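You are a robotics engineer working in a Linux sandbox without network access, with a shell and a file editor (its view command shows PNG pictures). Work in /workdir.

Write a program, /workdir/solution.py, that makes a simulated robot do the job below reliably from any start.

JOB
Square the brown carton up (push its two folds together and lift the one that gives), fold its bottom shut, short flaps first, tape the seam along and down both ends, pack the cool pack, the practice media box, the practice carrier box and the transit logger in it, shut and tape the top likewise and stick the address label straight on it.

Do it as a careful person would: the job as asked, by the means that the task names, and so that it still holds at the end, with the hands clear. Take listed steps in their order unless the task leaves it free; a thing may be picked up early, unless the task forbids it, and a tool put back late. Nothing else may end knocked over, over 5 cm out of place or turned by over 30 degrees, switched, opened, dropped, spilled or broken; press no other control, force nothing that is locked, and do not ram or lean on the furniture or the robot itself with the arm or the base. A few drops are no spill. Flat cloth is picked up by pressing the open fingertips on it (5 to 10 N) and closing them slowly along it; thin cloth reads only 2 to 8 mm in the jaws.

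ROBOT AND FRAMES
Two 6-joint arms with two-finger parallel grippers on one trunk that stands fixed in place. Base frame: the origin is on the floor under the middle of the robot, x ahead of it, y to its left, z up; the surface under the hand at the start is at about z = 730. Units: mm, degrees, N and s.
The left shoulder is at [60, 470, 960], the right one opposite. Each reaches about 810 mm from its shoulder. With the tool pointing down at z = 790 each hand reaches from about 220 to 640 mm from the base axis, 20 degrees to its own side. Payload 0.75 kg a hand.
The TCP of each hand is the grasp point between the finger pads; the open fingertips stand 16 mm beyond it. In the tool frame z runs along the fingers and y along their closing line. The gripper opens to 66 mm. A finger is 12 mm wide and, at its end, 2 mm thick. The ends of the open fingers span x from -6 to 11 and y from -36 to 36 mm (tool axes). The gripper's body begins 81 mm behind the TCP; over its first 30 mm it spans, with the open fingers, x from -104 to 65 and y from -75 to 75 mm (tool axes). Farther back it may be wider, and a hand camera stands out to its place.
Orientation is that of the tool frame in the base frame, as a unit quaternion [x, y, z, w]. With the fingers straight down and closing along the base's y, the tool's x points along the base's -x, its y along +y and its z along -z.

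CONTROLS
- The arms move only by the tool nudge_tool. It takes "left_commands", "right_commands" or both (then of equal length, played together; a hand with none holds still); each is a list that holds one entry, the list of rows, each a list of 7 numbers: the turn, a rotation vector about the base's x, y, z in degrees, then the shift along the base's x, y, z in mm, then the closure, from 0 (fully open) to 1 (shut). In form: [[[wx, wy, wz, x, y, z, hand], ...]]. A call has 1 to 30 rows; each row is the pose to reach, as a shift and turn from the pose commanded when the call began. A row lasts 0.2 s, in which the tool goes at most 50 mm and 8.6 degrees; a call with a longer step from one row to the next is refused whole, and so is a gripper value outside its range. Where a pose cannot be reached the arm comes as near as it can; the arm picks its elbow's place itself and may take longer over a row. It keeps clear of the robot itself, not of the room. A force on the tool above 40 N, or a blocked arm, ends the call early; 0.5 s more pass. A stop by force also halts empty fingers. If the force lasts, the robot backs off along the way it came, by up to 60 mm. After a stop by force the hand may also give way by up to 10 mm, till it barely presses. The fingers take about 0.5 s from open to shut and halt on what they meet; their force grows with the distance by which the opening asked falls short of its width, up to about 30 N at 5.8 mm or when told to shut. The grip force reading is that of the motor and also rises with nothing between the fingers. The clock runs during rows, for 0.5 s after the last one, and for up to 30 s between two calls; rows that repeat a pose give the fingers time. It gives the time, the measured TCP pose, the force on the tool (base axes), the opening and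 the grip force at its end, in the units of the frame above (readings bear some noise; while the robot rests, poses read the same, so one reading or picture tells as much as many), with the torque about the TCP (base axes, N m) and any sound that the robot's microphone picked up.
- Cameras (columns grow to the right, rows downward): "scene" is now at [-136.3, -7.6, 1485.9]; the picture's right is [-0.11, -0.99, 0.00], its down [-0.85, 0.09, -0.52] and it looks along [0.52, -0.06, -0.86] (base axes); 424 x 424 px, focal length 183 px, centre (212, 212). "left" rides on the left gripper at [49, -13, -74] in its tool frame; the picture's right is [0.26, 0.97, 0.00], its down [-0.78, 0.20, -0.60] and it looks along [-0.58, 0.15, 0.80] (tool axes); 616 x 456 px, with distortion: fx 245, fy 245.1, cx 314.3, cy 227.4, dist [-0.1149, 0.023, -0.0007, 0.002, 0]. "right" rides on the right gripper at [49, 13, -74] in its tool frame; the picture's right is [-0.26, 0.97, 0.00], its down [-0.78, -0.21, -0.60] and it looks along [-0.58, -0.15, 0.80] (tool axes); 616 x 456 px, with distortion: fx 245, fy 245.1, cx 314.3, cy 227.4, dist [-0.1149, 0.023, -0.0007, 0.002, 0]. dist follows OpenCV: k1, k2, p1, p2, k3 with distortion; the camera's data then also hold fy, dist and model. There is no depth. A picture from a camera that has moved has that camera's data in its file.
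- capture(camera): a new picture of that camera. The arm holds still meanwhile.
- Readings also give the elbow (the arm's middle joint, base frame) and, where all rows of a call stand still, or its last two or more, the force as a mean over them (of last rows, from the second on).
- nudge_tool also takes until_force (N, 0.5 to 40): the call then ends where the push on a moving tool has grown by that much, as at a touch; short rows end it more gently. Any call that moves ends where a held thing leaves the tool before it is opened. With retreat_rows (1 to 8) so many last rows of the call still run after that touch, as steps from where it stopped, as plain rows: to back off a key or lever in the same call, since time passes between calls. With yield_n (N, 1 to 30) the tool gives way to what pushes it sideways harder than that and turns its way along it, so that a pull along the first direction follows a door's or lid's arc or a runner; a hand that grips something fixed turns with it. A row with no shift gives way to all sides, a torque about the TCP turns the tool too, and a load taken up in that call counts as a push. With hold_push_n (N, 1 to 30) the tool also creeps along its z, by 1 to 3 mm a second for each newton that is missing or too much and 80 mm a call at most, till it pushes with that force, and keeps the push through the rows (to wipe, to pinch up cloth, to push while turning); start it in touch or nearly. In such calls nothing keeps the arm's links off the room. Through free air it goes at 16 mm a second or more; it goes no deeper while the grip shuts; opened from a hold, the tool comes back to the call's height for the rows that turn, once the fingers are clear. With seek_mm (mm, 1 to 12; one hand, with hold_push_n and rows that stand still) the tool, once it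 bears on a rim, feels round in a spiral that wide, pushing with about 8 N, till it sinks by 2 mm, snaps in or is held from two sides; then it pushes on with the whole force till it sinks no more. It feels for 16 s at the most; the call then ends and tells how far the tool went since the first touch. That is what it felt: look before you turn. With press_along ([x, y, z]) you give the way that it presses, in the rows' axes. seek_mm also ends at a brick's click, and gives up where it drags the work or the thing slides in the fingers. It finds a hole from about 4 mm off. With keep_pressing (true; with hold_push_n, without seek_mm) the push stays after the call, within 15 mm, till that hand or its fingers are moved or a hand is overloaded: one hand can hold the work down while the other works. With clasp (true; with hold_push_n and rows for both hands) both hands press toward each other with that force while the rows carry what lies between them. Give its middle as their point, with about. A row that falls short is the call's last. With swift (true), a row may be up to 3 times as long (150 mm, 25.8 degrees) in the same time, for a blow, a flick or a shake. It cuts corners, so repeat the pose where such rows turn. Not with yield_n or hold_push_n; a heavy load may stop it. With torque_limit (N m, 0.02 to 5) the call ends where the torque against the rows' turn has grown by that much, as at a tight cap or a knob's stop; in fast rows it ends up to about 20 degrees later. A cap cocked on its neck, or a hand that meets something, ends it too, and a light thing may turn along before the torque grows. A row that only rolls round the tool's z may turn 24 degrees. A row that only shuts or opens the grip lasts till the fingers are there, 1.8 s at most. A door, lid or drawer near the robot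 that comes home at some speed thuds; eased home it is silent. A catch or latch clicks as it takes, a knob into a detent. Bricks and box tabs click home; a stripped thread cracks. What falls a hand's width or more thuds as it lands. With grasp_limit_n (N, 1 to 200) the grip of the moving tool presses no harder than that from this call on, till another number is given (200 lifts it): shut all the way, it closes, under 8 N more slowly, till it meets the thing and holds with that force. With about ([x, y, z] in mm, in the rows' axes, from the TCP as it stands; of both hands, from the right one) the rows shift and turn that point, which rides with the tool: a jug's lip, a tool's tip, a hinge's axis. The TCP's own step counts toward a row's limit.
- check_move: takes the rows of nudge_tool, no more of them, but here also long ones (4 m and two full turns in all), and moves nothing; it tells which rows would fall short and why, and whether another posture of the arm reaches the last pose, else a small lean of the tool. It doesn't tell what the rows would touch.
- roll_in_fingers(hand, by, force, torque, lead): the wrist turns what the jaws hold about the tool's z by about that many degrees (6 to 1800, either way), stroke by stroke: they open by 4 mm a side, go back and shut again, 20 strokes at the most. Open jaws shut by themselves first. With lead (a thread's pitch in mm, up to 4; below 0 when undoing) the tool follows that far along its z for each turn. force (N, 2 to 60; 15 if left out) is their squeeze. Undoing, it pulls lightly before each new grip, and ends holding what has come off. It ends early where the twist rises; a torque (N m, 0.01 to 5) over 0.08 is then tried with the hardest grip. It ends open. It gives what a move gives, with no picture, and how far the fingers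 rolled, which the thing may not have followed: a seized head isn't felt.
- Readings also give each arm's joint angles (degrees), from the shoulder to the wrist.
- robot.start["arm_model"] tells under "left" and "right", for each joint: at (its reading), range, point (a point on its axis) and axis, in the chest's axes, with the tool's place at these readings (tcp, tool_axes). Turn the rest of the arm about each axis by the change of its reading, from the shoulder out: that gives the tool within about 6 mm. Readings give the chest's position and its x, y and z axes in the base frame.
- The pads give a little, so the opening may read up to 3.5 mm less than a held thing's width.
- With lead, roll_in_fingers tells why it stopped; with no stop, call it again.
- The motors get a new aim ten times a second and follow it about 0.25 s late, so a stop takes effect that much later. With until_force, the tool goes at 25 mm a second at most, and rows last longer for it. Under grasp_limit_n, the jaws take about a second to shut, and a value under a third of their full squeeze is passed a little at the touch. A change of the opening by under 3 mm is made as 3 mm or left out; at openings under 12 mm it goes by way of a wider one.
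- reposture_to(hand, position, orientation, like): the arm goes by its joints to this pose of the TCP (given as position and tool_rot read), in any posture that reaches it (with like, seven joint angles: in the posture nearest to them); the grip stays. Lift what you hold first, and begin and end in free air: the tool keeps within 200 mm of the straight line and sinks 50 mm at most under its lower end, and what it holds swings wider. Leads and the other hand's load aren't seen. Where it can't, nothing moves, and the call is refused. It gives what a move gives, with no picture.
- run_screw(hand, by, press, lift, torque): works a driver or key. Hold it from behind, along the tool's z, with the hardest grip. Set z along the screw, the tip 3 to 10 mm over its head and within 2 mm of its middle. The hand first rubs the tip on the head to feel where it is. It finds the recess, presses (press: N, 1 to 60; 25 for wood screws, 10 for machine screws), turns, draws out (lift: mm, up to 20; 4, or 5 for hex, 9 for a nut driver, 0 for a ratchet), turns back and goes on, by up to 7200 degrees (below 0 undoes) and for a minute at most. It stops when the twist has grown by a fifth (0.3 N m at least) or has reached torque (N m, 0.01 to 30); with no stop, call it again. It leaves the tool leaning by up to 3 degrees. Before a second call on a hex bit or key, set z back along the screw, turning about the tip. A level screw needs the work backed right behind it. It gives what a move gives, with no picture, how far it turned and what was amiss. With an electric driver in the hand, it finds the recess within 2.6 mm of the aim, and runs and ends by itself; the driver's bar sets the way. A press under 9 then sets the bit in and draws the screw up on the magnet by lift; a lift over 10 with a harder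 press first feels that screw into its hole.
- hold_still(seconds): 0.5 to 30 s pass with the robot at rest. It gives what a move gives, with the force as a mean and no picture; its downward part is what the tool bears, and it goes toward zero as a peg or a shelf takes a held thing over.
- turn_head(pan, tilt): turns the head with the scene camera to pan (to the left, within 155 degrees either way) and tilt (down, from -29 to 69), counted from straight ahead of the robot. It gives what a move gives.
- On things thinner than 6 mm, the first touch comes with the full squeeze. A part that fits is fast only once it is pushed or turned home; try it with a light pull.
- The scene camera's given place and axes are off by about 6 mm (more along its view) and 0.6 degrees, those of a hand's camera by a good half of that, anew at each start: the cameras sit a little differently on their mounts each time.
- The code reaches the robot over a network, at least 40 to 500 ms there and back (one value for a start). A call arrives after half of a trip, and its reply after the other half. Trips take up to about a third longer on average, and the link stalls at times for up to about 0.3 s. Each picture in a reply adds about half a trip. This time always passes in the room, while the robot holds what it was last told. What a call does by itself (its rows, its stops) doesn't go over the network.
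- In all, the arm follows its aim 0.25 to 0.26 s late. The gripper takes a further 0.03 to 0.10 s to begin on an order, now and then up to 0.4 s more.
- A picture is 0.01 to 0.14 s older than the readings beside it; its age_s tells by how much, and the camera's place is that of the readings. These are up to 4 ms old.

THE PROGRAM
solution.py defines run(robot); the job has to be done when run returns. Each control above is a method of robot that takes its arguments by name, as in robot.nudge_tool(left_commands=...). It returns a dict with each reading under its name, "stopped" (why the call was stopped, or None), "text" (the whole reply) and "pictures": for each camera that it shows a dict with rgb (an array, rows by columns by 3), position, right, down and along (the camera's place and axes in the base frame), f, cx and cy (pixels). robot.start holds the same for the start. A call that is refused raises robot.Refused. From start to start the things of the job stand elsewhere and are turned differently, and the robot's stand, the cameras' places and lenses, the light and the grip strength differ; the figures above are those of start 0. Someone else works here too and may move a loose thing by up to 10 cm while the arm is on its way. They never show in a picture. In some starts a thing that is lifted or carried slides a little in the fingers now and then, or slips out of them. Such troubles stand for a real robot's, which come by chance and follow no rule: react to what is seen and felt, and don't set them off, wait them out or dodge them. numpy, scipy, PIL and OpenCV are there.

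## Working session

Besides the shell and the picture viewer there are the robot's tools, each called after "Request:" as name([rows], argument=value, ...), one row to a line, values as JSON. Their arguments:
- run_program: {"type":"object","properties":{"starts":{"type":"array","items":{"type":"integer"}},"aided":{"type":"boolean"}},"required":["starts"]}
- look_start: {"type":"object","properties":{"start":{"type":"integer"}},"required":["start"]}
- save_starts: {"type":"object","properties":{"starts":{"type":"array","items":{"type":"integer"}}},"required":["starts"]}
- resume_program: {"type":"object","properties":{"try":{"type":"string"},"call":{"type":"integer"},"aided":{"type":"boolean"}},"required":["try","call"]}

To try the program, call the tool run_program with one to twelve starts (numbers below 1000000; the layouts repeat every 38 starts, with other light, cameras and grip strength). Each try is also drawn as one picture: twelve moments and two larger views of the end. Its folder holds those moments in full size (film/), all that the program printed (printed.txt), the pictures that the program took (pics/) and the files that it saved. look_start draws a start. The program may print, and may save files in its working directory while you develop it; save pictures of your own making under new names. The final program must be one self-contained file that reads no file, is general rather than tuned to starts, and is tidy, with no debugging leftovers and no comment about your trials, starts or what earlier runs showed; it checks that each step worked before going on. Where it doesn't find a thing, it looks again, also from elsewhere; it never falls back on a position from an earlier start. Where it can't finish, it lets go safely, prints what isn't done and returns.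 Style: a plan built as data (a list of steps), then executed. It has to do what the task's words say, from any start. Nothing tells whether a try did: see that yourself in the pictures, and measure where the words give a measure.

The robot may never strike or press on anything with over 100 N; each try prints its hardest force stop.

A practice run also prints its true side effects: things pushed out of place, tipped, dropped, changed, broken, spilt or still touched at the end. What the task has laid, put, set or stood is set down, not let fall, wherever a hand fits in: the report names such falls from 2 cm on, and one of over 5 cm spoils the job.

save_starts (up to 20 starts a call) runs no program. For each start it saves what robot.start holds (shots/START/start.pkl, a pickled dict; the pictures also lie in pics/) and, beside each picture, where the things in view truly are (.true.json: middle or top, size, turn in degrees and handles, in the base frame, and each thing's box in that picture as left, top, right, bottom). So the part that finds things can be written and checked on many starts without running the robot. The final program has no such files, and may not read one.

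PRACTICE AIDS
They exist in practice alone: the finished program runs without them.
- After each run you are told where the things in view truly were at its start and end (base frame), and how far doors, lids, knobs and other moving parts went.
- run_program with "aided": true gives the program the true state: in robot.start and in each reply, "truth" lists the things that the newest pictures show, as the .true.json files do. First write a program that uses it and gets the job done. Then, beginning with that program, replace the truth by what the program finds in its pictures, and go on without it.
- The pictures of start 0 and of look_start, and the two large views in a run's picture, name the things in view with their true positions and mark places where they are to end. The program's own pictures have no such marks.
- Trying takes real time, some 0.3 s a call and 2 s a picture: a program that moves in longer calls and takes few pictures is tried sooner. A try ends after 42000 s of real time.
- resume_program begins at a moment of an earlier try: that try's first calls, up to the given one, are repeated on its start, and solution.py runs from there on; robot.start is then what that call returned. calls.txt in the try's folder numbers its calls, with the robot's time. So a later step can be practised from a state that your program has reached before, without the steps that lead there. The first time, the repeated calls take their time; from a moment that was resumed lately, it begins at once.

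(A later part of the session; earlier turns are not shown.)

```bash
cd /workdir && cat dev/s1.py && echo ------- && cat dev/s2.py && echo ------- && cat dev/s3.py && echo ------ && cat dev/r.py && cat dev/mk.sh
```

```text
def buckle(b,tl=18,F=19,first=True):
    c,Q=where(b); W=lambda y,z,x=0:c+Q@V(x,y,z); L=lambda h:Q.T@(tz(b,h)-c)
    RL0=Q@Rx(-5)@Rz(90)@DOWN; RL=Q@Rx(-tl)@Rz(90)@DOWN; RR=lambda t=0:Q@Rx(t)@Rz(-90)@DOWN
    if first:
        b.go(left=[(V(350,250,950),DOWN),tip(W(124,850),RL0),tip(W(124,750),RL0)],right=[(V(350,-300,950),DOWN),tip(W(-279,850),RR()),tip(W(-279,760),RR())]); b.settle()
        b.go(left=[tip(W(124,740),RL0),tip(W(160,740),RL0)],v=10)
    for k in range(4):
        b.go(left=tip(W(124,740),RL),right=tip(W(-279,740),RR())); b.settle()
        b.go(left=push('left',W(124,728),RL,Q@V(0,0,-10)),right=push('right',W(-279,728),RR(),Q@V(0,0,-7)),v=4); yl=L('left')[1]; z=L('right')[2]
        b.go(left=push('left',W(yl,728),RL,Q@V(0,-5,-12)),right=push('right',W(yl-387,728),RR(),Q@V(0,9,-7)),v=5)
        yr=L('right')[1]; print(z,L('left'),L('right'))
        b.go(left=push('left',W(yl,730),RL,Q@V(0,-F*.6,-13)),right=push('right',W(yr,729),RR(),Q@V(0,F,-6)),v=5); yr=L('right')[1]; print(L('right'))
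        for lift in (25,45,70):
            b.go(right=push('right',W(yr+lift**2/500,730+lift),RR(),Q@V(0,F,2)),v=3 if lift<50 else 4); th=ang(b,f"{lift} {L('left')} {L('right')}")
        if th>10: return th,W,Q,yl,yr,RL,RR
        b.go(right=[tip(W(yr,735),RR()),tip(W(yr-15,740),RR())],v=8); b.go(left=tip(W(yl+5,740),RL)); c,Q=where(b)
    raise SystemExit
def square(b):
    th,W,Q,yl,yr,RL,RR=buckle(b)
    RL=Q@Rx(-28)@Rz(90)@DOWN
    def C(th): c_,s=cs(th); return W(yr+150*(1-c_),730+150*s-th*.1)
    b.go(left=push('left',W(yl,730),RL,Q@V(0,-1,-6)),right=push('right',C(38),RR(),Q@V(0,2,0)),v=8)
    b.go(right=[tip(C(a),RR()) for a in (45,55,65,75,84)],v=12); b.settle('right'); ang(b,84,1)
    P=C(84)-Q@X*34; Rv=lambda psi,t=20:Q@Rz(psi-90)@Rx(t)@DOWN
    fin=lambda p,R,F=(0,0,0):push('right',p+R[:,1]*34,R,Q@V(*F))
    b.go(right=[fin(P,Rv(0,22))]+[fin(P+Q@Y*12*(1-cs(a)[0]),Rv(a,22)) for a in (22,45,67,90)],w=5); b.settle('right'); ang(b,'yaw',1)
    P=P+Q@Y*12
    b.go(right=fin(P-Z*10,Rv(90),(0,0,-6)),v=3); ang(b,'press',1); b.cap('right')
    b.go(left=[tip(tz(b,'left')+Q@V(0,12,8),RL),tip(tz(b,'left')+Q@V(0,70,70),RL),tip(tz(b,'left')+Q@V(0,180,200),RL)],v=20); th=ang(b,'free',1)
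    P=tz(b,'right')-b.R['right'][:,1]*34
    A=lambda a:P+Q@V(0,150*(cs(th)[0]-cs(a)[0]),150*(cs(a)[1]-cs(th)[1]))
    top=135
    b.go(right=[fin(A(a),Rv(90),(0,1,-6*np.clip((top-a)/30,0,1))) for a in np.linspace(th,top,8)],v=8); ang(b,top,1)
    b.go(right=[fin(A(top-10)+Z*8,Rv(90)),fin(A(95)+Z*25-Q@Y*15,Rv(90)),fin(A(90)+Z*40-Q@Y*80,Rv(90))],v=12); th=ang(b,'rel',1)
    if abs(th-90)>15: raise SystemExit
-------
def clasp(O,Qb,half,F,hs,d=(0,0,0)):
    out={}
    for (h,sg),(roll,t,side) in zip((('left',1),('right',-1)),hs):
        R=Qb@Ry(roll)@Rx(-sg*(90-t))@Rz(-sg*side*90)@DOWN
        edge=max((R[:,0]*x for x in (-5,5)),key=lambda e:-sg*e@Qb[:,1])*min(1,abs(t)/10)
        out[h]=push(h,O+Qb@(V(0,sg*half,0)+V(*d))-edge,R,Qb@V(0,-sg*F,0),0)
    return out
def path(ps): return {h:[p[h] for p in ps] for h in HANDS}
HOME=V(362,-108,730); PSI=9; HQ=Rz(PSI)
def stand(b):
    O,Q,th=rep(b,'start'); t=16; F=8
    c=lambda O,Q,half=113.5,F=F,k=0:clasp(O,Q,half,F,((-45,t,-1),(45,t*(1-2*k),1)),(0,0,20))
    b.go(**path([c(O+Z*100,Q,180,0),c(O,Q,145,0)])); b.settle()
    b.go(**c(O,Q),v=6); rep(b,'clasp',1)
    A=HOME+Z*175
    b.go(**c(O+Z*30,Q),v=10); rep(b,'lift',1)
    b.go(**path([c(A,Rz(PSI*a/90)@Ry(a),k=a/90) for a in range(0,46,15)]),v=15,w=5); rep(b,'45',1)
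    b.go(**path([c(A,Rz(PSI*a/90)@Ry(a),k=a/90) for a in range(45,91,15)]),v=15,w=5); O,Q,th=rep(b,'turned',1)
    if O[2]<870: raise SystemExit
    b.go(**c(HOME+Z*135,HQ@Ry(90),k=1),v=10); rep(b,'low',1)
    b.go(**c(HOME+Z*123,HQ@Ry(90),k=1),v=4); rep(b,'down',1)
    b.go(**path([c(HOME+Z*123,HQ@Ry(90),150,0,1),c(HOME+Z*250,HQ@Ry(90),220,0,1)]),v=15); O,Q,th=rep(b,'free',1)
    if abs(th-90)>15 or abs(O[2]-855)>8: raise SystemExit
def shorts(b,H):
    O,Q,th=rep(b,'start'); O=V(*O[:2],H)
    def at(a,out=0,up=0):
        K=(0,30,60,90,120); r=np.interp(a,K,(55,55,52,42,36))+up; t=np.interp(a,K,(78,55,30,22,18))
        c,s=cs(a); n=out+3+5*abs(cs(90-a-t)[1])
        return {h:tip(O+Q@V(0,sg*(110-r*s+n*c),r*c+n*s),Q@Rx(-sg*t)@Rz(sg*90)@DOWN,0) for h,sg in (('left',1),('right',-1))}
    b.go(**path([at(0,70,20),at(0,20)])); b.settle()
    b.go(**path([at(x) for x in np.linspace(0,90,10)]),v=8,w=4); b.settle(n=1); rep(b,90,1)
    b.go(**at(108),v=4); rep(b,105,1)
    b.go(**path([at(90),at(60),at(45,20),at(40,50,80)]),v=15); rep(b,'end')
AZ=14
def longs(b,H):
    O,Q,th=rep(b,'start'); O=V(*O[:2],H+3.75)
    def L(x,y,z,lean=22,F=0,Fx=0): return push('left',O+Q@V(x+34,y,z),Q@Rz(-AZ)@Rx(-lean)@Rz(90)@DOWN,Q@V(Fx,0,-F),0)
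    def Rr(psi,x=25,y=-86,z=-8,F=0,tau=22,Fx=0):
        R0=Q@Ry(-tau)@Rx(52)@Rz(-90)@DOWN; T=rot(R0[:,2],-psi)
        return push('right',O+Q@V(x,y,z)+T@Q@Ry(-tau)@X*34,T@R0,Q@V(Fx,0,-F),0)
    def chk(tag):
        O,Q,th=rep(b,tag); O[2]=H+3.75; print('    ',*[(Q.T@(tz(b,h)+b.R[h][:,1]*s*34-O)).round().astype(int) for h in HANDS for s in (1,-1)],b.f['left'].round(),b.f['right'].round())
        if b.o['stopped'] and 'left the tool' not in b.o['stopped']: raise SystemExit
    b.go(left=[L(-108,120,110,55),L(-108,84,55,55)],right=[Rr(0,38,-120,110,tau=0),Rr(0,30,-84,50,tau=0)]); b.settle()
    b.go(left=L(-108,84,22,55),right=Rr(0,z=16,tau=0),v=8); b.settle(n=2,axes=V(1,1,0))
    b.go(left=L(-108,84,-8,55,F=12),right=Rr(0,F=13,tau=0),v=8); chk('down')
    for psi in (20,40,57):
        b.go(right=Rr(psi,F=13,Fx=-psi/25),w=4); chk(psi)
    finish(b,H,O,Q)
def finish(b,H,O,Q):
    def chk(tag):
        O,Q,th=rep(b,tag); z=O[2]; O[2]=H+3.75; print('    ',*[(Q.T@(tz(b,h)+b.R[h][:,1]*s*34-O)).round().astype(int) for h in HANDS for s in (1,-1)],b.f['left'].round(),b.f['right'].round())
        if abs(z-H+47)>5: raise SystemExit
        return O,Q
    def L(x,y,z,lean=22,F=0,Fx=0): return push('left',O+Q@V(x,y,z),Q@Rz(-AZ)@Rx(-lean)@Rz(90)@DOWN,Q@V(Fx,0,-F),0)
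    tx=lambda:(Q.T@(tz(b,'left')-O))[0]
    b.go(left=[L(-70,80,62,40),L(-66,35,60)],v=15); b.settle('left'); chk('over')
    b.go(left=[L(-26,35,58,Fx=5),L(6,35,45,Fx=6,F=2)],v=8); O,Q=chk('level'); e=-tx()
    b.go(left=L(e,35,29,Fx=3,F=5),v=6); O,Q=chk('more')
    p,R=b.p['right'],b.R['right']
    b.go(right=[(p+Q@V(-4,-2,10),R),(p+Q@V(-9,-30,27),R)],v=6); chk('loose')
    b.go(right=[(p+Q@V(-12,-70,52),R),(p+Q@V(-12,-120,110),R)],v=12); O,Q=chk('out')
    b.go(left=L(0,35,2,F=12),v=6); chk('flat')
def align(b,to,yaw,dz=20,lift=8):
    O,Q,th=rep(b,'align'); c=lambda O,Q,half=113.5,F=7:clasp(O,Q@Rz(th-90),half,F,((0,20,-1),(0,20,-1)),(0,0,dz))
    T=V(*to,O[2]); Q1=Rz(yaw)
    b.go(**path([c(O+Z*100,Q,180,0),c(O,Q,140,0)]),v=25); b.settle()
    b.go(**c(O,Q),v=6); rep(b,'clasp',1)
    b.go(**path([c(O+Z*lift*2,Q),c(T+Z*lift*2,Q1)]),v=8,w=2); O2,Q2,th=rep(b,'moved',1)
    T[:2]+=(T-O2)[:2]; Q1=Q1@Q2.T@Q1
    b.go(**path([c(T+Z*lift*2,Q1),c(T,Q1)]),v=5,w=2); rep(b,'down',1)
    b.go(**path([c(T,Q1,145,0),c(T+Z*120,Q1,190,0)]),v=15); return rep(b,'free',1)
def straddle(b,H):
    O,Q,th=rep(b,'straddle'); O[2]=H+3.75
    def L(x,y,z,F=0): return push('left',O+Q@V(x,y,z),Q@Rz(-8)@Rx(-22)@Rz(90)@DOWN,Q@V(0,0,-F),0)
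    b.go(left=[L(0,100,110),L(0,70,60)],v=25); b.settle('left'); b.go(left=L(0,70,2,12),v=6); rep(b,'flat',1)
-------
GRIP=V(46,0,0); ROLLER=V(230,-33,0); HOLD=Ry(-4)@DOWN
def gunG(s,tau,al):
    c,n=cs(al); x=s*c+tau*n; y=s*n-tau*c; return np.column_stack([x,y,np.cross(x,y)])
def gunpose(P,G,F=(0,0,0)):
    p,R=P+G@(GRIP-ROLLER),G@HOLD; q=ik('right',p,R); J=jac('right',q); F=V(*F)
    return (*fk('right',q+np.degrees(J.T@np.r_[F,np.cross(P-p,F)/1000]/KP)),1)
def roller(b): G=b.R['right']@HOLD.T; return b.p['right']+G@(ROLLER-GRIP)
def gunrep(b,tag,cam=None):
    b.cap(cam or 'scene'); t=b.truth.get('blue tape gun',{}); G=b.R['right']@HOLD.T
    print(tag,'roller',roller(b),'slip',t and G.T@(V(*t['centre'])-b.p['right'])+GRIP-V(93,17.5,0),'f',b.f['right'].round(),'m',b.o['right_moment'],'gap',b.gap['right'],(b.o['stopped'] or '')[:60],[(n,t) for n,t in b.truth.items() if 'tape' in n and 'gun' not in n])
def pickgun(b):
    b.cap(); t=b.truth.get('blue tape gun',dict(yaw=9,handles=[(361,-453,759)])); G=Rz(t['yaw']); o=V(*t['handles'][0]); p=o+G@GRIP; R=G@HOLD
    b.go(right=[(p+Z*150,R,.45),(p-R[:,2]*45,R,.45)]); b.settle('right')
    b.go(right=(p,R,.45),v=12); b.settle('right'); b.go(right=(p,R,1),hold=3); gunrep(b,'grip','right')
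    b.go(right=(p+Z*80,R,1),v=5); gunrep(b,'lift'); b.go(right=(p+Z*200,R,1),v=10)
    return p,R
def taper(b,O,Q):
    def at(y,z,hd,F=(0,0),x=0):
        G=frame(-Q@X,x=Q@V(0,*cs(hd)[::-1])*V(1,1,-1))
        return gunpose(O+Q@V(x,y,z),G,Q@V(0,*F))
    def chk(tag,more=False):
        G=b.R['right']@HOLD.T; t=None
        if more: b.cap('right'); t=b.truth.get('blue tape gun')
        x=Q.T@G[:,0]
        print(tag,'roller',Q.T@(roller(b)-O),'hd %.0f'%np.degrees(np.arctan2(x[1],-x[2])),'f',(Q.T@b.f['right']).round(),b.gap['right'],t and G.T@(V(*t['centre'])-b.p['right'])+GRIP-V(93,17.5,0) if more else '',(b.o['stopped'] or '')[:50])
        if b.o['stopped'] or b.gap['right']<10 or 'short' in b.o['text']: raise SystemExit
    return at,chk
def tape(b,H):
    O,Q,th=rep(b,'start'); O[2]=H+5.5; at,chk=taper(b,O,Q)
    b.glide('right',V(380,-400,1000),DOWN,V(9,-2,112,0,66,-1)); home=pickgun(b)
    b.glide('right',*at(-190,40,5)[:2],V(34,-1,136,-160,42,-6),v=12,w=3)
    b.go(right=at(-142,-52,3),v=12,w=3); b.settle('right'); chk('pre',1)
    for F in (4,7,10): b.go(right=at(-124,-52,3,(F,0)),v=3); chk(f'press{F}',1)
    b.go(right=at(-124,0,3,(10,3)),v=4); chk('up',1); w=(Q.T@(roller(b)-O))[1]
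    b.go(right=[at(-130,10,3),at(-130,28,3),at(-112,28,3)],v=5); b.settle('right'); chk('over',1)
    b.go(right=at(-112,12,3,(0,-5)),v=3); chk('down',1)
    b.go(right=at(-25,12,-5,(1,-5)),v=5); chk('half',1); rep(b,'  ')
    p,R=b.cp['left'],b.cR['left']; b.go(left=(p+Z*45,),v=6); rep(b,'lift')
    d=Q@V(cs(36)[0]*cs(62)[1],cs(36)[1]*cs(62)[1],cs(62)[0]); R=frame(-d,x=Z); L=lambda z,F=0:push('left',O+Q@V(60,80,z),R,(0,0,-F),1)
    b.go(left=L(35),v=15); b.settle('left'); b.go(left=L(0,14),v=5); print(Q.T@(tz(b,'left')-O)); rep(b,'hold',1)
    b.go(right=[at(60,12,-15,(1,-5)),at(112,12,-30,(1,-4))],v=5,w=2); chk('end',1); rep(b,'  ')
    b.go(right=[at(137,16,-40),at(137,2,-49)],v=4,w=2); b.settle('right'); chk('round',1); rep(b,'  ')
    for F in (4,7,10): b.go(right=at(124,2+F*.5,-49,(-F,0)),v=3); chk(f'wall{F}',1)
    b.go(right=at(124,-55,-49,(-10,-1)),v=4); chk('low',1); rep(b,'  ')
    for hd in (-41,-34,-27): b.go(right=at(124+max(0,(hd+37)*.4),-55,hd,(-10,0)),v=3,w=2); chk(hd,1)
    b.go(right=[at(150,-50,-30),at(150,50,-25),at(0,70,-10),at(-190,60,5)],v=10,w=3); chk('away'); rep(b,'  ')
    b.go(left=L(50),v=8)
    p,R=home; b.glide('right',p+Z*200,R,V(9,-2,112,0,66,-1),v=12,w=3)
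    b.go(right=(p+Z*25,R),v=12); b.settle('right'); b.go(right=(p-Z*3,R),v=3); gunrep(b,'down'); b.go(right=(p-Z*3,R,.45),hold=2); b.go(right=(p+Z*120,R,.45),v=15); gunrep(b,'free'); print(b.truth.get('blue tape gun'))
    b.go(left=[(b.cp['left']+V(-50,150,60),None,0),aim('left',O+Q@V(0,260,120),O+Q@V(0,110,-20),(-1,0,0))]); b.go(right=aim('right',O+Q@V(0,-230,140),O+Q@V(0,-110,-20),(1,0,0))); b.cap('left'); b.cap('right'); b.cap()
------
def run(robot):
    b=Bot(robot); H=903; O=V(354.3,-97.3,906.75); Q=Rz(14.3)
    b.cp['left'],b.cR['left'],_=push('left',O+Q@V(0,70,2),Q@Rz(-8)@Rx(-22)@Rz(90)@DOWN,Q@V(0,0,-12),0); tape(b,H)
#!/bin/bash
cd /workdir/dev; cat "$@" > ../solution.py; python3 -m py_compile ../solution.py
```

```bash
cd /workdir && cat dev/cam.py dev/fake.py dev/t2.py dev/col.py dev/lay.py dev/mont.py dev/crop.py; ls runs | tail -15; ls runs/074_start3
```

```text
import json,cv2,numpy as np
from lib import *
def load(f):
    d=json.load(open(f[:-4]+'.json')); d['rgb']=cv2.imread(f)[...,::-1].copy()
    return d
class Cam:
    def __init__(s,d):
        s.im=d['rgb']; s.p=V(*d['position']); R=np.column_stack([d['right'],d['down'],d['along']]); s.R=Rot.from_matrix(R).as_matrix()
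        s.K=np.array([[d['f'],0,d['cx']],[0,d.get('fy',d['f']),d['cy']],[0,0,1.]]); s.D=V(*d.get('dist',[0]*5))
    def proj(s,P):
        P=np.asarray(P,float); c=(P-s.p)@s.R; z=np.maximum(c[...,2],1e-3); x=c[...,0]/z; y=c[...,1]/z
        r2=np.minimum(x*x+y*y,9); k1,k2,p1,p2,k3=s.D; a=1+k1*r2+k2*r2*r2+k3*r2**3
        xd=x*a+2*p1*x*y+p2*(r2+2*x*x); yd=y*a+p1*(r2+2*y*y)+2*p2*x*y
        return np.stack([xd*s.K[0,0]+s.K[0,2],yd*s.K[1,1]+s.K[1,2]],-1)
    def ray(s,uv):
        uv=np.asarray(uv,float); n=cv2.undistortPointsIter(uv.reshape(-1,1,2),s.K,s.D,None,None,(3,40,1e-6)).reshape(-1,2)
        return (np.c_[n,np.ones(len(n))]@s.R.T).reshape(uv.shape[:-1]+(3,))
    def hit(s,uv,z):
        r=s.ray(uv); return s.p+r*((z-s.p[2])/r[...,2:3])
    def ortho(s,x0,x1,y0,y1,z,res=1.):
        X,Y=np.meshgrid(np.arange(x1,x0,-res),np.arange(y1,y0,-res),indexing='ij')
        uv=s.proj(np.stack([X,Y,X*0+z],-1)).astype('float32')
        return cv2.remap(s.im,uv[...,0],uv[...,1],cv2.INTER_CUBIC)
def grid(im,x0,x1,y0,y1,res,step=50):
    im=im.copy()
    for x in range(int(np.ceil(x0/step))*step,int(x1),step):
        r=int((x1-x)/res); im[r:r+1,::3]=(255,0,0); cv2.putText(im,str(x),(0,r),0,.4,(255,0,0),1)
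    for y in range(int(np.ceil(y0/step))*step,int(y1),step):
        r=int((y1-y)/res); im[::3,r:r+1]=(255,0,0); cv2.putText(im,str(y),(r,12),0,.4,(255,0,0),1)
    return im
def fixcam(c,h,q,off=OFFS):
    p0,R0=fk(h,q); p1,R1=fk(h,q+off[h]); D=R1@R0.T
    c.p=p1+D@(c.p-p0); c.R=D@c.R; return c
class Fake:
    class Refused(Exception): pass
    def __init__(s,ql=(35,5,95,0,81,35),qr=(62,31,44,0,105,62)):
        s.q={'left':V(*ql),'right':V(*qr)}; s.aim={h:fk(h,s.q[h]) for h in HANDS}; s.g={h:0 for h in HANDS}; s.start=s.obs(); s.n=0; s.t=0
    def obs(s):
        o=dict(clock=0,stopped=None,text='',truth=[],pictures=dict(scene=0,left=0,right=0))
        for h in HANDS:
            p,R=fk(h,s.q[h]); o.update({h+'_position':p,h+'_tool_rot':Rot.from_matrix(R).as_quat(),h+'_ft_force':(0,0,0),h+'_moment':(0,0,0),h+'_finger_gap':66*(1-s.g[h]),h+'_grip_force':0,h+'_joint angles':np.insert(s.q[h],2,0)})
        return o
    def capture(s,camera): return s.obs()
    def nudge_tool(s,**kw):
        import inspect
        line=[f'{f.function}:{f.lineno}' for f in inspect.stack()[1:5] if f.function not in('go','settle','glide','<module>')][0]
        for h in HANDS:
            if h+'_commands' not in kw: continue
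            p0,R0=s.aim[h]; m=99; d=0; s5=99
            for r in kw[h+'_commands'][0]:
                s.aim[h]=p0+V(*r[3:6]),vr(r[:3])@R0; q=ik(h,*s.aim[h],s.q[h]); d=max(d,abs(q-s.q[h]).max()); s.q[h]=q; s.g[h]=r[6]; s5=min(s5,abs(q[4]))
                if margin(q)<m: m=margin(q); qm=q
            if m<8 or d>20 or s5<12 or VERB: print('  WARN' if m<8 or d>20 or s5<12 else '      ',line,h,'margin %.0f step %.0f q5 %.0f'%(m,d,s5),qm.round().astype(int),'->',q.round().astype(int))
        return s.obs()
VERB=False
exec(open('dev/lib.py').read()); exec(open('dev/s3.py').read())
def armpts(h,p,R,near=None):
    q=ik(h,p,R,near); sg=-1 if h=='left' else 1
    w=p-R[:,2]*L3; e=w-(Rz(sg*q[0])@Ry(q[1]+q[2]))[:,2]*L2
    P=[np.r_[SH[h]+(e-SH[h])*k,45] for k in np.linspace(0,1,8)]+[np.r_[e+(w-e)*k,35] for k in np.linspace(0,1,12)]
    for l,r in [((0,0,-45),30),((0,-55,-95),35),((0,0,-95),35),((0,55,-95),35),((-80,0,-108),33),((50,0,-75),22),((0,0,-140),32),((0,0,-170),32)]: P.append(np.r_[p+R@V(*l),r])
    return np.array(P),q
def gunpts(p,R):
    G=R@HOLD.T; return np.array([np.r_[p+G@(V(*l)-GRIP),r] for l,r in [((-50,0,0),18),((-20,0,0),18),((10,0,0),18),((75,0,0),28)]+[((122+30*cs(a)[0],27+30*cs(a)[1],0),33) for a in range(0,360,60)]+[((180,-15,0),32),((225,-28,0),30)]])
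def gapm(A,B): return (np.linalg.norm(A[:,None,:3]-B[None,:,:3],axis=2)-A[:,None,3]-B[None,:,3]).min()
def reach(h,p,R): return 606-norm(p-R[:,2]*L3-SH[h])
P=[(-138,-55,2),(-124,-55,2),(-124,20,2),(-20,12,-5),(60,12,-15),(112,12,-30),(133,8,-45),(122,-55,-47),(135,-50,-40)]
print('cx cy psi | q4m  q2m reach | left gap,margin,reach | fold q6m')
for cx in (345,370):
 for cy in (-60,-80,-100):
  for psi in (10,14,18):
    r=[]
    for top in (908,838):
      O=V(cx,cy,top); Q=Rz(psi); at,_=taper(None,O,Q); q=V(28,-26,154,-140,42,4); qs=[]; S=[]; rc=[]
      for i,(a,b_) in enumerate(zip(P,P[1:])):
        for k in np.linspace(0,1,3):
          p,R,g=at(*(V(*a)*(1-k)+V(*b_)*k)); A,q=armpts('right',p,R,q); qs.append(q); rc.append(reach('right',p,R))
          if i>=3: S+=[A,gunpts(p,R)]
      S=np.vstack(S); qs=np.array(qs); out=[]
      for s in (65,85):
       for lean in (55,65):
        for az in (30,40,50):
            d=Q@V(cs(az)[0]*cs(lean)[1],cs(az)[1]*cs(lean)[1],cs(lean)[0]); R=frame(-d,x=Z)
            p=O+Q@V(62,s,0)-R[:,2]*16; A,ql=armpts('left',p,R)
            out.append((round(min(gapm(A,S),reach('left',p,R)*1.5)),round(reach('left',p,R)),s,lean,az))
      R=Q@Rx(-22)@Rz(90)@DOWN; p=O+Q@V(-66,25,62)-R[:,2]*16
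      r.append((175-abs(qs[:,3]).max(),70-qs[:,1].max(),min(rc),*max(out),175-abs(ik('left',p,R)[5]),reach('left',p,R)))
    print(cx,cy,psi,np.min(r,0).round().astype(int))
import numpy as np
exec(open('/workdir/dev/lib.py').read())
def boxpts(lo,hi,d=4):
    ax=[np.linspace(a,b,max(2,int((b-a)/d)+1)) for a,b in zip(lo,hi)]
    P=np.stack(np.meshgrid(*ax,indexing='ij'),-1).reshape(-1,3)
    return P[(np.isclose(P,lo)|np.isclose(P,hi)).any(1)]
def hand(g=0,h='left'):
    half=33*(1-g); out={}
    for n,sg in (('f+',1),('f-',-1)):
        P=[]
        for z in np.arange(16,-81,-3.):
            x0=np.interp(-z,[-16,55,81],[-6,-28,-28]); x1=np.interp(-z,[-16,55,81],[11 if z>10 else 11,28,28]); t=np.interp(-z,[-16,60,81],[2.5,26,26])
            P+=[(x,sg*(half+y),z) for x in np.linspace(x0,x1,9) for y in (0,t)]
        out[n]=np.array(P)
    out['rail']=boxpts((-32,-75,-110),(32,75,-81)); out['d405']=boxpts((-104,-22,-130),(-32,22,-85))
    s=-13 if h=='left' else 13
    out['cam']=boxpts((32,s-18,-100),(65,s+18,-70)); out['wrist']=boxpts((-35,-35,-230),(35,35,-110),8)
    return out
def sdf(P,c,R,half):
    q=abs((P-c)@R)-half; return np.linalg.norm(np.maximum(q,0),axis=1)+np.minimum(q.max(1),0)
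def carton(a=(0,0,0,0),H=173):
    """origin: centre at short-hinge level. a=(near,far,left,right) flap angles."""
    out={'body':(V(0,0,-H/2),np.eye(3),V(78.5,113.5,H/2))}
    out={}
    for n,sx in (('nearW',-1),('farW',1)): out[n]=(V(sx*76.75,0,-H/2+3.75),np.eye(3),V(1.75,110,H/2))
    for n,sy in (('leftW',1),('rightW',-1)): out[n]=(V(0,sy*111.75,-H/2),np.eye(3),V(75,1.75,H/2))
    for n,sx,t in (('near',-1,a[0]),('far',1,a[1])):
        R=Ry(-sx*t); out[n]=(V(sx*75,0,3.75)+R@V(sx*1.75,0,37),R,V(1.75,108.5,37))
    for n,sy,t in (('left',1,a[2]),('right',-1,a[3])):
        R=Rx(sy*t); out[n]=(V(0,sy*110,0)+R@V(0,sy*1.75,37),R,V(72,1.75,37))
    return out
def clear(h,p,R,g,obs,lim=12):
    r=[]
    for n,P in hand(g,h).items():
        W=p+P@R.T
        for m,o in obs.items():
            d=sdf(W,*o).min()
            if d<lim: r.append(f'{n}/{m}={d:.0f}')
    return ' '.join(r)
def handgap(a,b):
    from scipy.spatial import cKDTree
    A=np.vstack([a[0]+P@a[1].T for P in hand(a[2],'left').values()]); B=np.vstack([b[0]+P@b[1].T for P in hand(b[2],'right').values()])
    return cKDTree(A).query(B)[0].min()
from lib import *
import json,glob
def layout(s):
    T={}
    for f in sorted(glob.glob(f'/workdir/shots/{s}/pics/*.true.json')):
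        for t in json.load(open(f))['things']: T.setdefault(t['name'],t)
    return T
def rect(c,sz,yaw): return np.array([V(*c[:2])+(Rz(yaw)@V(a*sz[0]/2,b*sz[1]/2,0))[:2] for a,b in((1,1),(1,-1),(-1,-1),(-1,1))])
ITEMS=['cool pack','practice media box','practice carrier box','transit logger']
def carton(T):
    t=T['brown carton inside']; Q=Rz(t['yaw']+90); return V(*t['top'][:2],0)+Q@V(45,0,0),Q,t['yaw']+90
if __name__=='__main__':
    ims=[]
    for s in range(20):
        T=layout(s); c,Q,yaw=carton(T); im=np.full((250,560,3),255,np.uint8)
        px=lambda P:np.int32(np.c_[(640-P[:,1])*.4,(750-P[:,0])*.4])
        cv2.polylines(im,[px(rect(c+Q@V(0,-75,0),(250,370),yaw))],True,(30,80,140),2)
        d=[]
        for n in ITEMS:
            if n not in T: continue
            t=T[n]; P=rect(t['centre'],t['size'],t['yaw']); cv2.polylines(im,[px(P)],True,(200,0,0),1)
            P=np.vstack([np.linspace(P[i],P[i-1],30) for i in range(4)]); L=(P-c[:2])@Q[:2,:2]; m=abs(L[:,0])<50
            if m.any(): d.append((round(L[m,1].min()-110),n.split()[-2]))
        g=T.get('blue tape gun')
        if g:
            o=V(*g['handles'][0]); G=Rz(g['yaw'])
            cv2.polylines(im,[px(rect(o,(122,20),g['yaw'])),px(rect(o+G@V(205,-20,0),(75,50),g['yaw'])),px(np.array([(o+G@V(122+53*cs(a)[0],27+53*cs(a)[1],0))[:2] for a in range(0,360,20)]))],True,(0,0,200),1)
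        l=T.get('address label')
        if l: cv2.polylines(im,[px(rect(l['centre'],l['size'],l['yaw'])),px(rect(V(*l['centre'])+Rz(l['yaw']+90)@X*26,(118,120),l['yaw']))],True,(0,150,0),1)
        cv2.polylines(im,[px(rect((355,-100),(157,227),14))],True,(0,0,0),1)
        for y in (470,-470): cv2.circle(im,tuple(map(int,px(V(180,y)[None])[0])),3,(0,0,0),-1)
        cv2.putText(im,str(s),(3,15),0,.5,(0,0,0),1); ims.append(im)
        if g and l: print(s,(abs(Rz(l['yaw']).T@(o+G@X*46-V(*l['centre'])-Rz(l['yaw']+90)@X*26))-59)[:2],end='; ')
    cv2.imwrite('/workdir/tmp/lay.png',np.vstack([np.hstack([i[20:,30:540] for i in ims[k:k+4]]) for k in range(0,20,4)]))
import sys,cv2,numpy as np
# usage: mont.py out cols scale rot files...
out,cols,sc,rot=sys.argv[1],int(sys.argv[2]),float(sys.argv[3]),int(sys.argv[4])
ims=[]
for f in sys.argv[5:]:
    im=cv2.imread(f)
    if rot and ('_left' in f or '_right' in f): im=im[::-1,::-1]
    im=cv2.resize(im,None,fx=sc,fy=sc,interpolation=cv2.INTER_CUBIC if sc>1 else cv2.INTER_AREA).copy()
    cv2.putText(im,f.split('/')[-1][:-4],(3,14),0,.45,(0,0,255),1); ims.append(im)
H=max(i.shape[0] for i in ims);W=max(i.shape[1] for i in ims)
ims=[cv2.copyMakeBorder(i,0,H-i.shape[0],0,W-i.shape[1],0) for i in ims]
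while len(ims)%cols: ims.append(ims[0]*0)
cv2.imwrite(out,np.vstack([np.hstack(ims[i:i+cols]) for i in range(0,len(ims),cols)]))
import cv2,glob,sys,numpy as np
pat,x0,x1,y0,y1,sc,cols=sys.argv[1],*map(int,sys.argv[2:6]),float(sys.argv[6]),int(sys.argv[7])
f=sorted(glob.glob(pat))
if len(sys.argv)>8: f=eval('f['+sys.argv[8]+']')
ims=[]
for x in f:
    im=cv2.resize(cv2.imread(x)[y0:y1,x0:x1],None,fx=sc,fy=sc,interpolation=cv2.INTER_CUBIC)
    if 'scene' not in x: im=im[::-1,::-1].copy()
    cv2.putText(im,x.split('/')[-1][:3],(2,12),0,.45,(0,0,255),1); ims.append(im)
while len(ims)%cols: ims.append(ims[0]*0)
cv2.imwrite('/workdir/tmp/m.png',np.vstack([np.hstack(ims[i:i+cols]) for i in range(0,len(ims),cols)]))
060_start3
061_start3
062_start3
063_start3
064_start3
065_start3
066_start3
067_start3
068_start3
069_start3
070_start3
071_start3
072_start3
073_start3
074_start3
calls.txt
film
film.png
pics
printed.txt
solution.py
```

```bash
cd /workdir && cat runs/074_start3/printed.txt | cut -c1-260; ls runs/074_start3/pics | grep png | head -50 | tr '\n' ' '
```

```text
start O=[356.5 -96.5 856.2] yaw=14.2 u=[ -0.1   0.1 -57.3] roll=0 th=92.0 bb=90 fb=89 lb=90 rb=90 
STOP stopped in row 1 (right hand): the force on the tool passed its limit at 42 N (the reading
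grip roller [ 600.2 -434.9  770.3] slip [-6.  -0.4 -7.4] f [-1. -1.  2.] m [-0.01, -0.21, -0.13] gap 22.8  []
lift roller [ 592.5 -433.4  831. ] slip [-7.1  2.9 -9.8] f [  1.   1. -10.] m [-0.13, 0.03, 0.02] gap 21.6  []
pre roller [  -1.3 -142.9  -55.5] hd 3 f [ 5.  2. -7.] 21.6 [-11.5  -3.1 -11.6] 
press4 roller [  -2.8 -129.3  -53. ] hd 2 f [-4. -7. -3.] 21.6 [-12.1  -2.2 -11.4] 
press7 roller [  -2.5 -127.3  -52.8] hd 2 f [-4. -7. -3.] 21.6 [-11.6  -2.7 -11.3] 
press10 roller [  -4.1 -120.9  -52.2] hd 2 f [-3. -7. -5.] 22.1 [-12.3  -1.1 -11.1] 
SOUND rip
up roller [  -1.4 -107.     3.3] hd 4 f [ 3. -2. -8.] 22.6 [-12.    0.3 -11. ] 
over roller [   0.6 -110.7   28.5] hd 3 f [-3. -4. -4.] 21.6 [-10.   -2.7 -12.2] 
down roller [   0.3 -115.9    8. ] hd 2 f [ 0. -1. -2.] 21.6 [-10.4  -2.7 -12. ] 
SOUND snap
half roller [  0.2 -24.1   8.3] hd -5 f [-3. -4. -0.] 21.6 [-9.  -4.4 -9.9] 
   O=[357.5 -97.7 856.2] yaw=14.2 u=[ -0.1   0.  -57.3] roll=0 th=92.4 bb=90 fb=85 lb=89 rb=89 
lift O=[357.5 -97.7 856.1] yaw=14.2 u=[ -0.    0.1 -57.3] roll=0 th=92.4 bb=90 fb=53 lb=89 rb=89 
[58.5 81.5  0.5]
hold O=[363.8 -99.1 856.2] yaw=9.6 u=[ -0.    0.1 -57.3] roll=0 th=92.4 bb=90 fb=52 lb=90 rb=90 ft=1 [393.2  -3.  909. ] [ 382.7 -132.6 1101.3] [-4.  4. 18.] [-0. -5. -1.] 
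end roller [  1.  115.1  -3.6] hd -30 f [ -3. -10.  -5.] 21.6 [-10.2  -3.4  -5.7] 
   O=[365.5 -99.1 856.2] yaw=9.5 u=[ -0.1   0.  -57.3] roll=0 th=92.4 bb=90 fb=45 lb=90 rb=90 
round roller [  1.4 137.5   0.7] hd -49 f [ -4. -15.  -5.] 21.6 [-11.3  -0.8  -4.6] 
   O=[365.5 -99.1 856.2] yaw=9.5 u=[ -0.1   0.  -57.3] roll=0 th=92.4 bb=90 fb=45 lb=90 rb=90 
wall4 roller [  3.5 114.2 -12.9] hd -51 f [ 6. 20. -6.] 21.6 [-11.3  -1.9  -5. ] 
wall7 roller [  5.1 113.4 -12.6] hd -51 f [ 5. 22. -5.] 21.6 [-10.8  -2.4  -5.6] 
wall10 roller [  8.9 108.3 -11.4] hd -51 f [ 0.  4. -8.] 22.1 [-10.   -3.5  -5.5] 
low roller [  7.8 105.5 -56.1] hd -50 f [-0.  4. -1.] 22.3 [-9.4 -4.8 -5.2] 
   O=[365.5 -99.1 856.2] yaw=9.5 u=[ -0.1   0.  -57.3] roll=0 th=92.4 bb=90 fb=45 lb=90 rb=90 
-41 roller [  4.4 104.7 -65.4] hd -45 f [ 4. 20. -6.] 22.6 [-8.4 -5.5 -5.5] 
-34 roller [  5.  107.5 -61.8] hd -38 f [ 3. 18. -3.] 22.6 [-8.3 -5.9 -5.4] 
-27 roller [  4.  112.5 -58.4] hd -30 f [ 3. 19. -2.] 22.6 [-8.  -5.8 -5.8] 
away roller [   1.1 -191.    65.7] hd 5 f [ 6.  3. -2.] 21.6  
   O=[ 370.5 -103.5  856.2] yaw=12.2 u=[ -0.1   0.  -57.3] roll=0 th=92.4 bb=90 fb=42 lb=90 rb=90 
down roller [ 596.  -442.9  768.3] slip [-3.5  3.9 -6.5] f [-6.  2. 23.] m [-0.04, 0.53, -0.18] gap 21.6  []
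free roller [ 589.1 -447.4  868.8] slip [   5.9    8.4 -111.5] f [ 1.  0. -5.] m [-0.01, -0.14, 0.01] gap 36.7  []
{'name': 'blue tape gun', 'centre': [449.0, -410.0, 759.0], 'size': [307.0, 125.0, 58.0], 'yaw': 9.0, 'tilt': 0, 'foot_top_z': [730.0, 788.0], 'handles': [[359.0, -441.0, 759.0]]}
154_scene.png 156_scene.png 167_right.png 169_scene.png 179_right.png 181_right.png 183_right.png 186_right.png 188_right.png 191_right.png 193_right.png 196_right.png 197_scene.png 199_scene.png 205_scene.png 208_right.png 209_scene.png 212_right.png 213_scene.png 215_right.png 217_right.png 219_right.png 221_right.png 222_scene.png 224_right.png 226_right.png 228_right.png 233_scene.png 243_scene.png 246_scene.png 249_left.png 250_right.png 251_scene.png 
```

View /workdir/runs/074_start3/film.png

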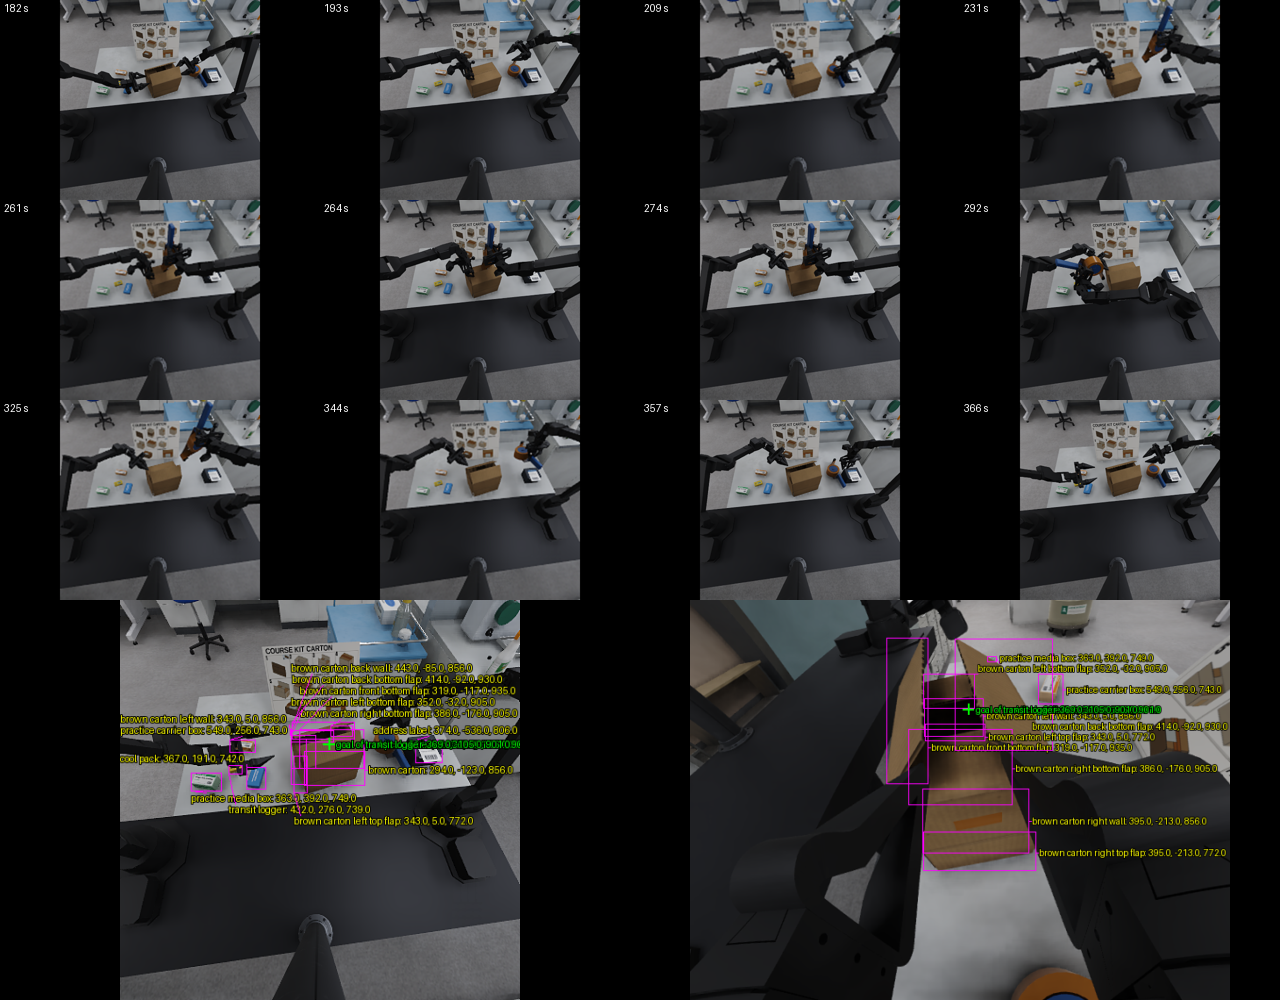

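```bash
cd /workdir && python3 dev/mont.py tmp/m.png 3 0.8 1 runs/074_start3/pics/{167,179,186,193,212,221}_right.png; cat runs/074_start3/pics/179_right.json | head -c 900; ls runs/074_start3/pics/179*
```

```text
{"position": [333.4, -293.6, 1088.8], "right": [0.2834, -0.9176, -0.2787], "down": [-0.69, 0.0067, -0.7238], "along": [0.6661, 0.3974, -0.6313], "f": 245.0, "cx": 314.3, "cy": 227.4, "fy": 245.1, "dist": [-0.1149, 0.023, -0.0007, 0.002, 0], "model": "radial", "age_s": 0.08}runs/074_start3/pics/179_right.json
runs/074_start3/pics/179_right.png
```

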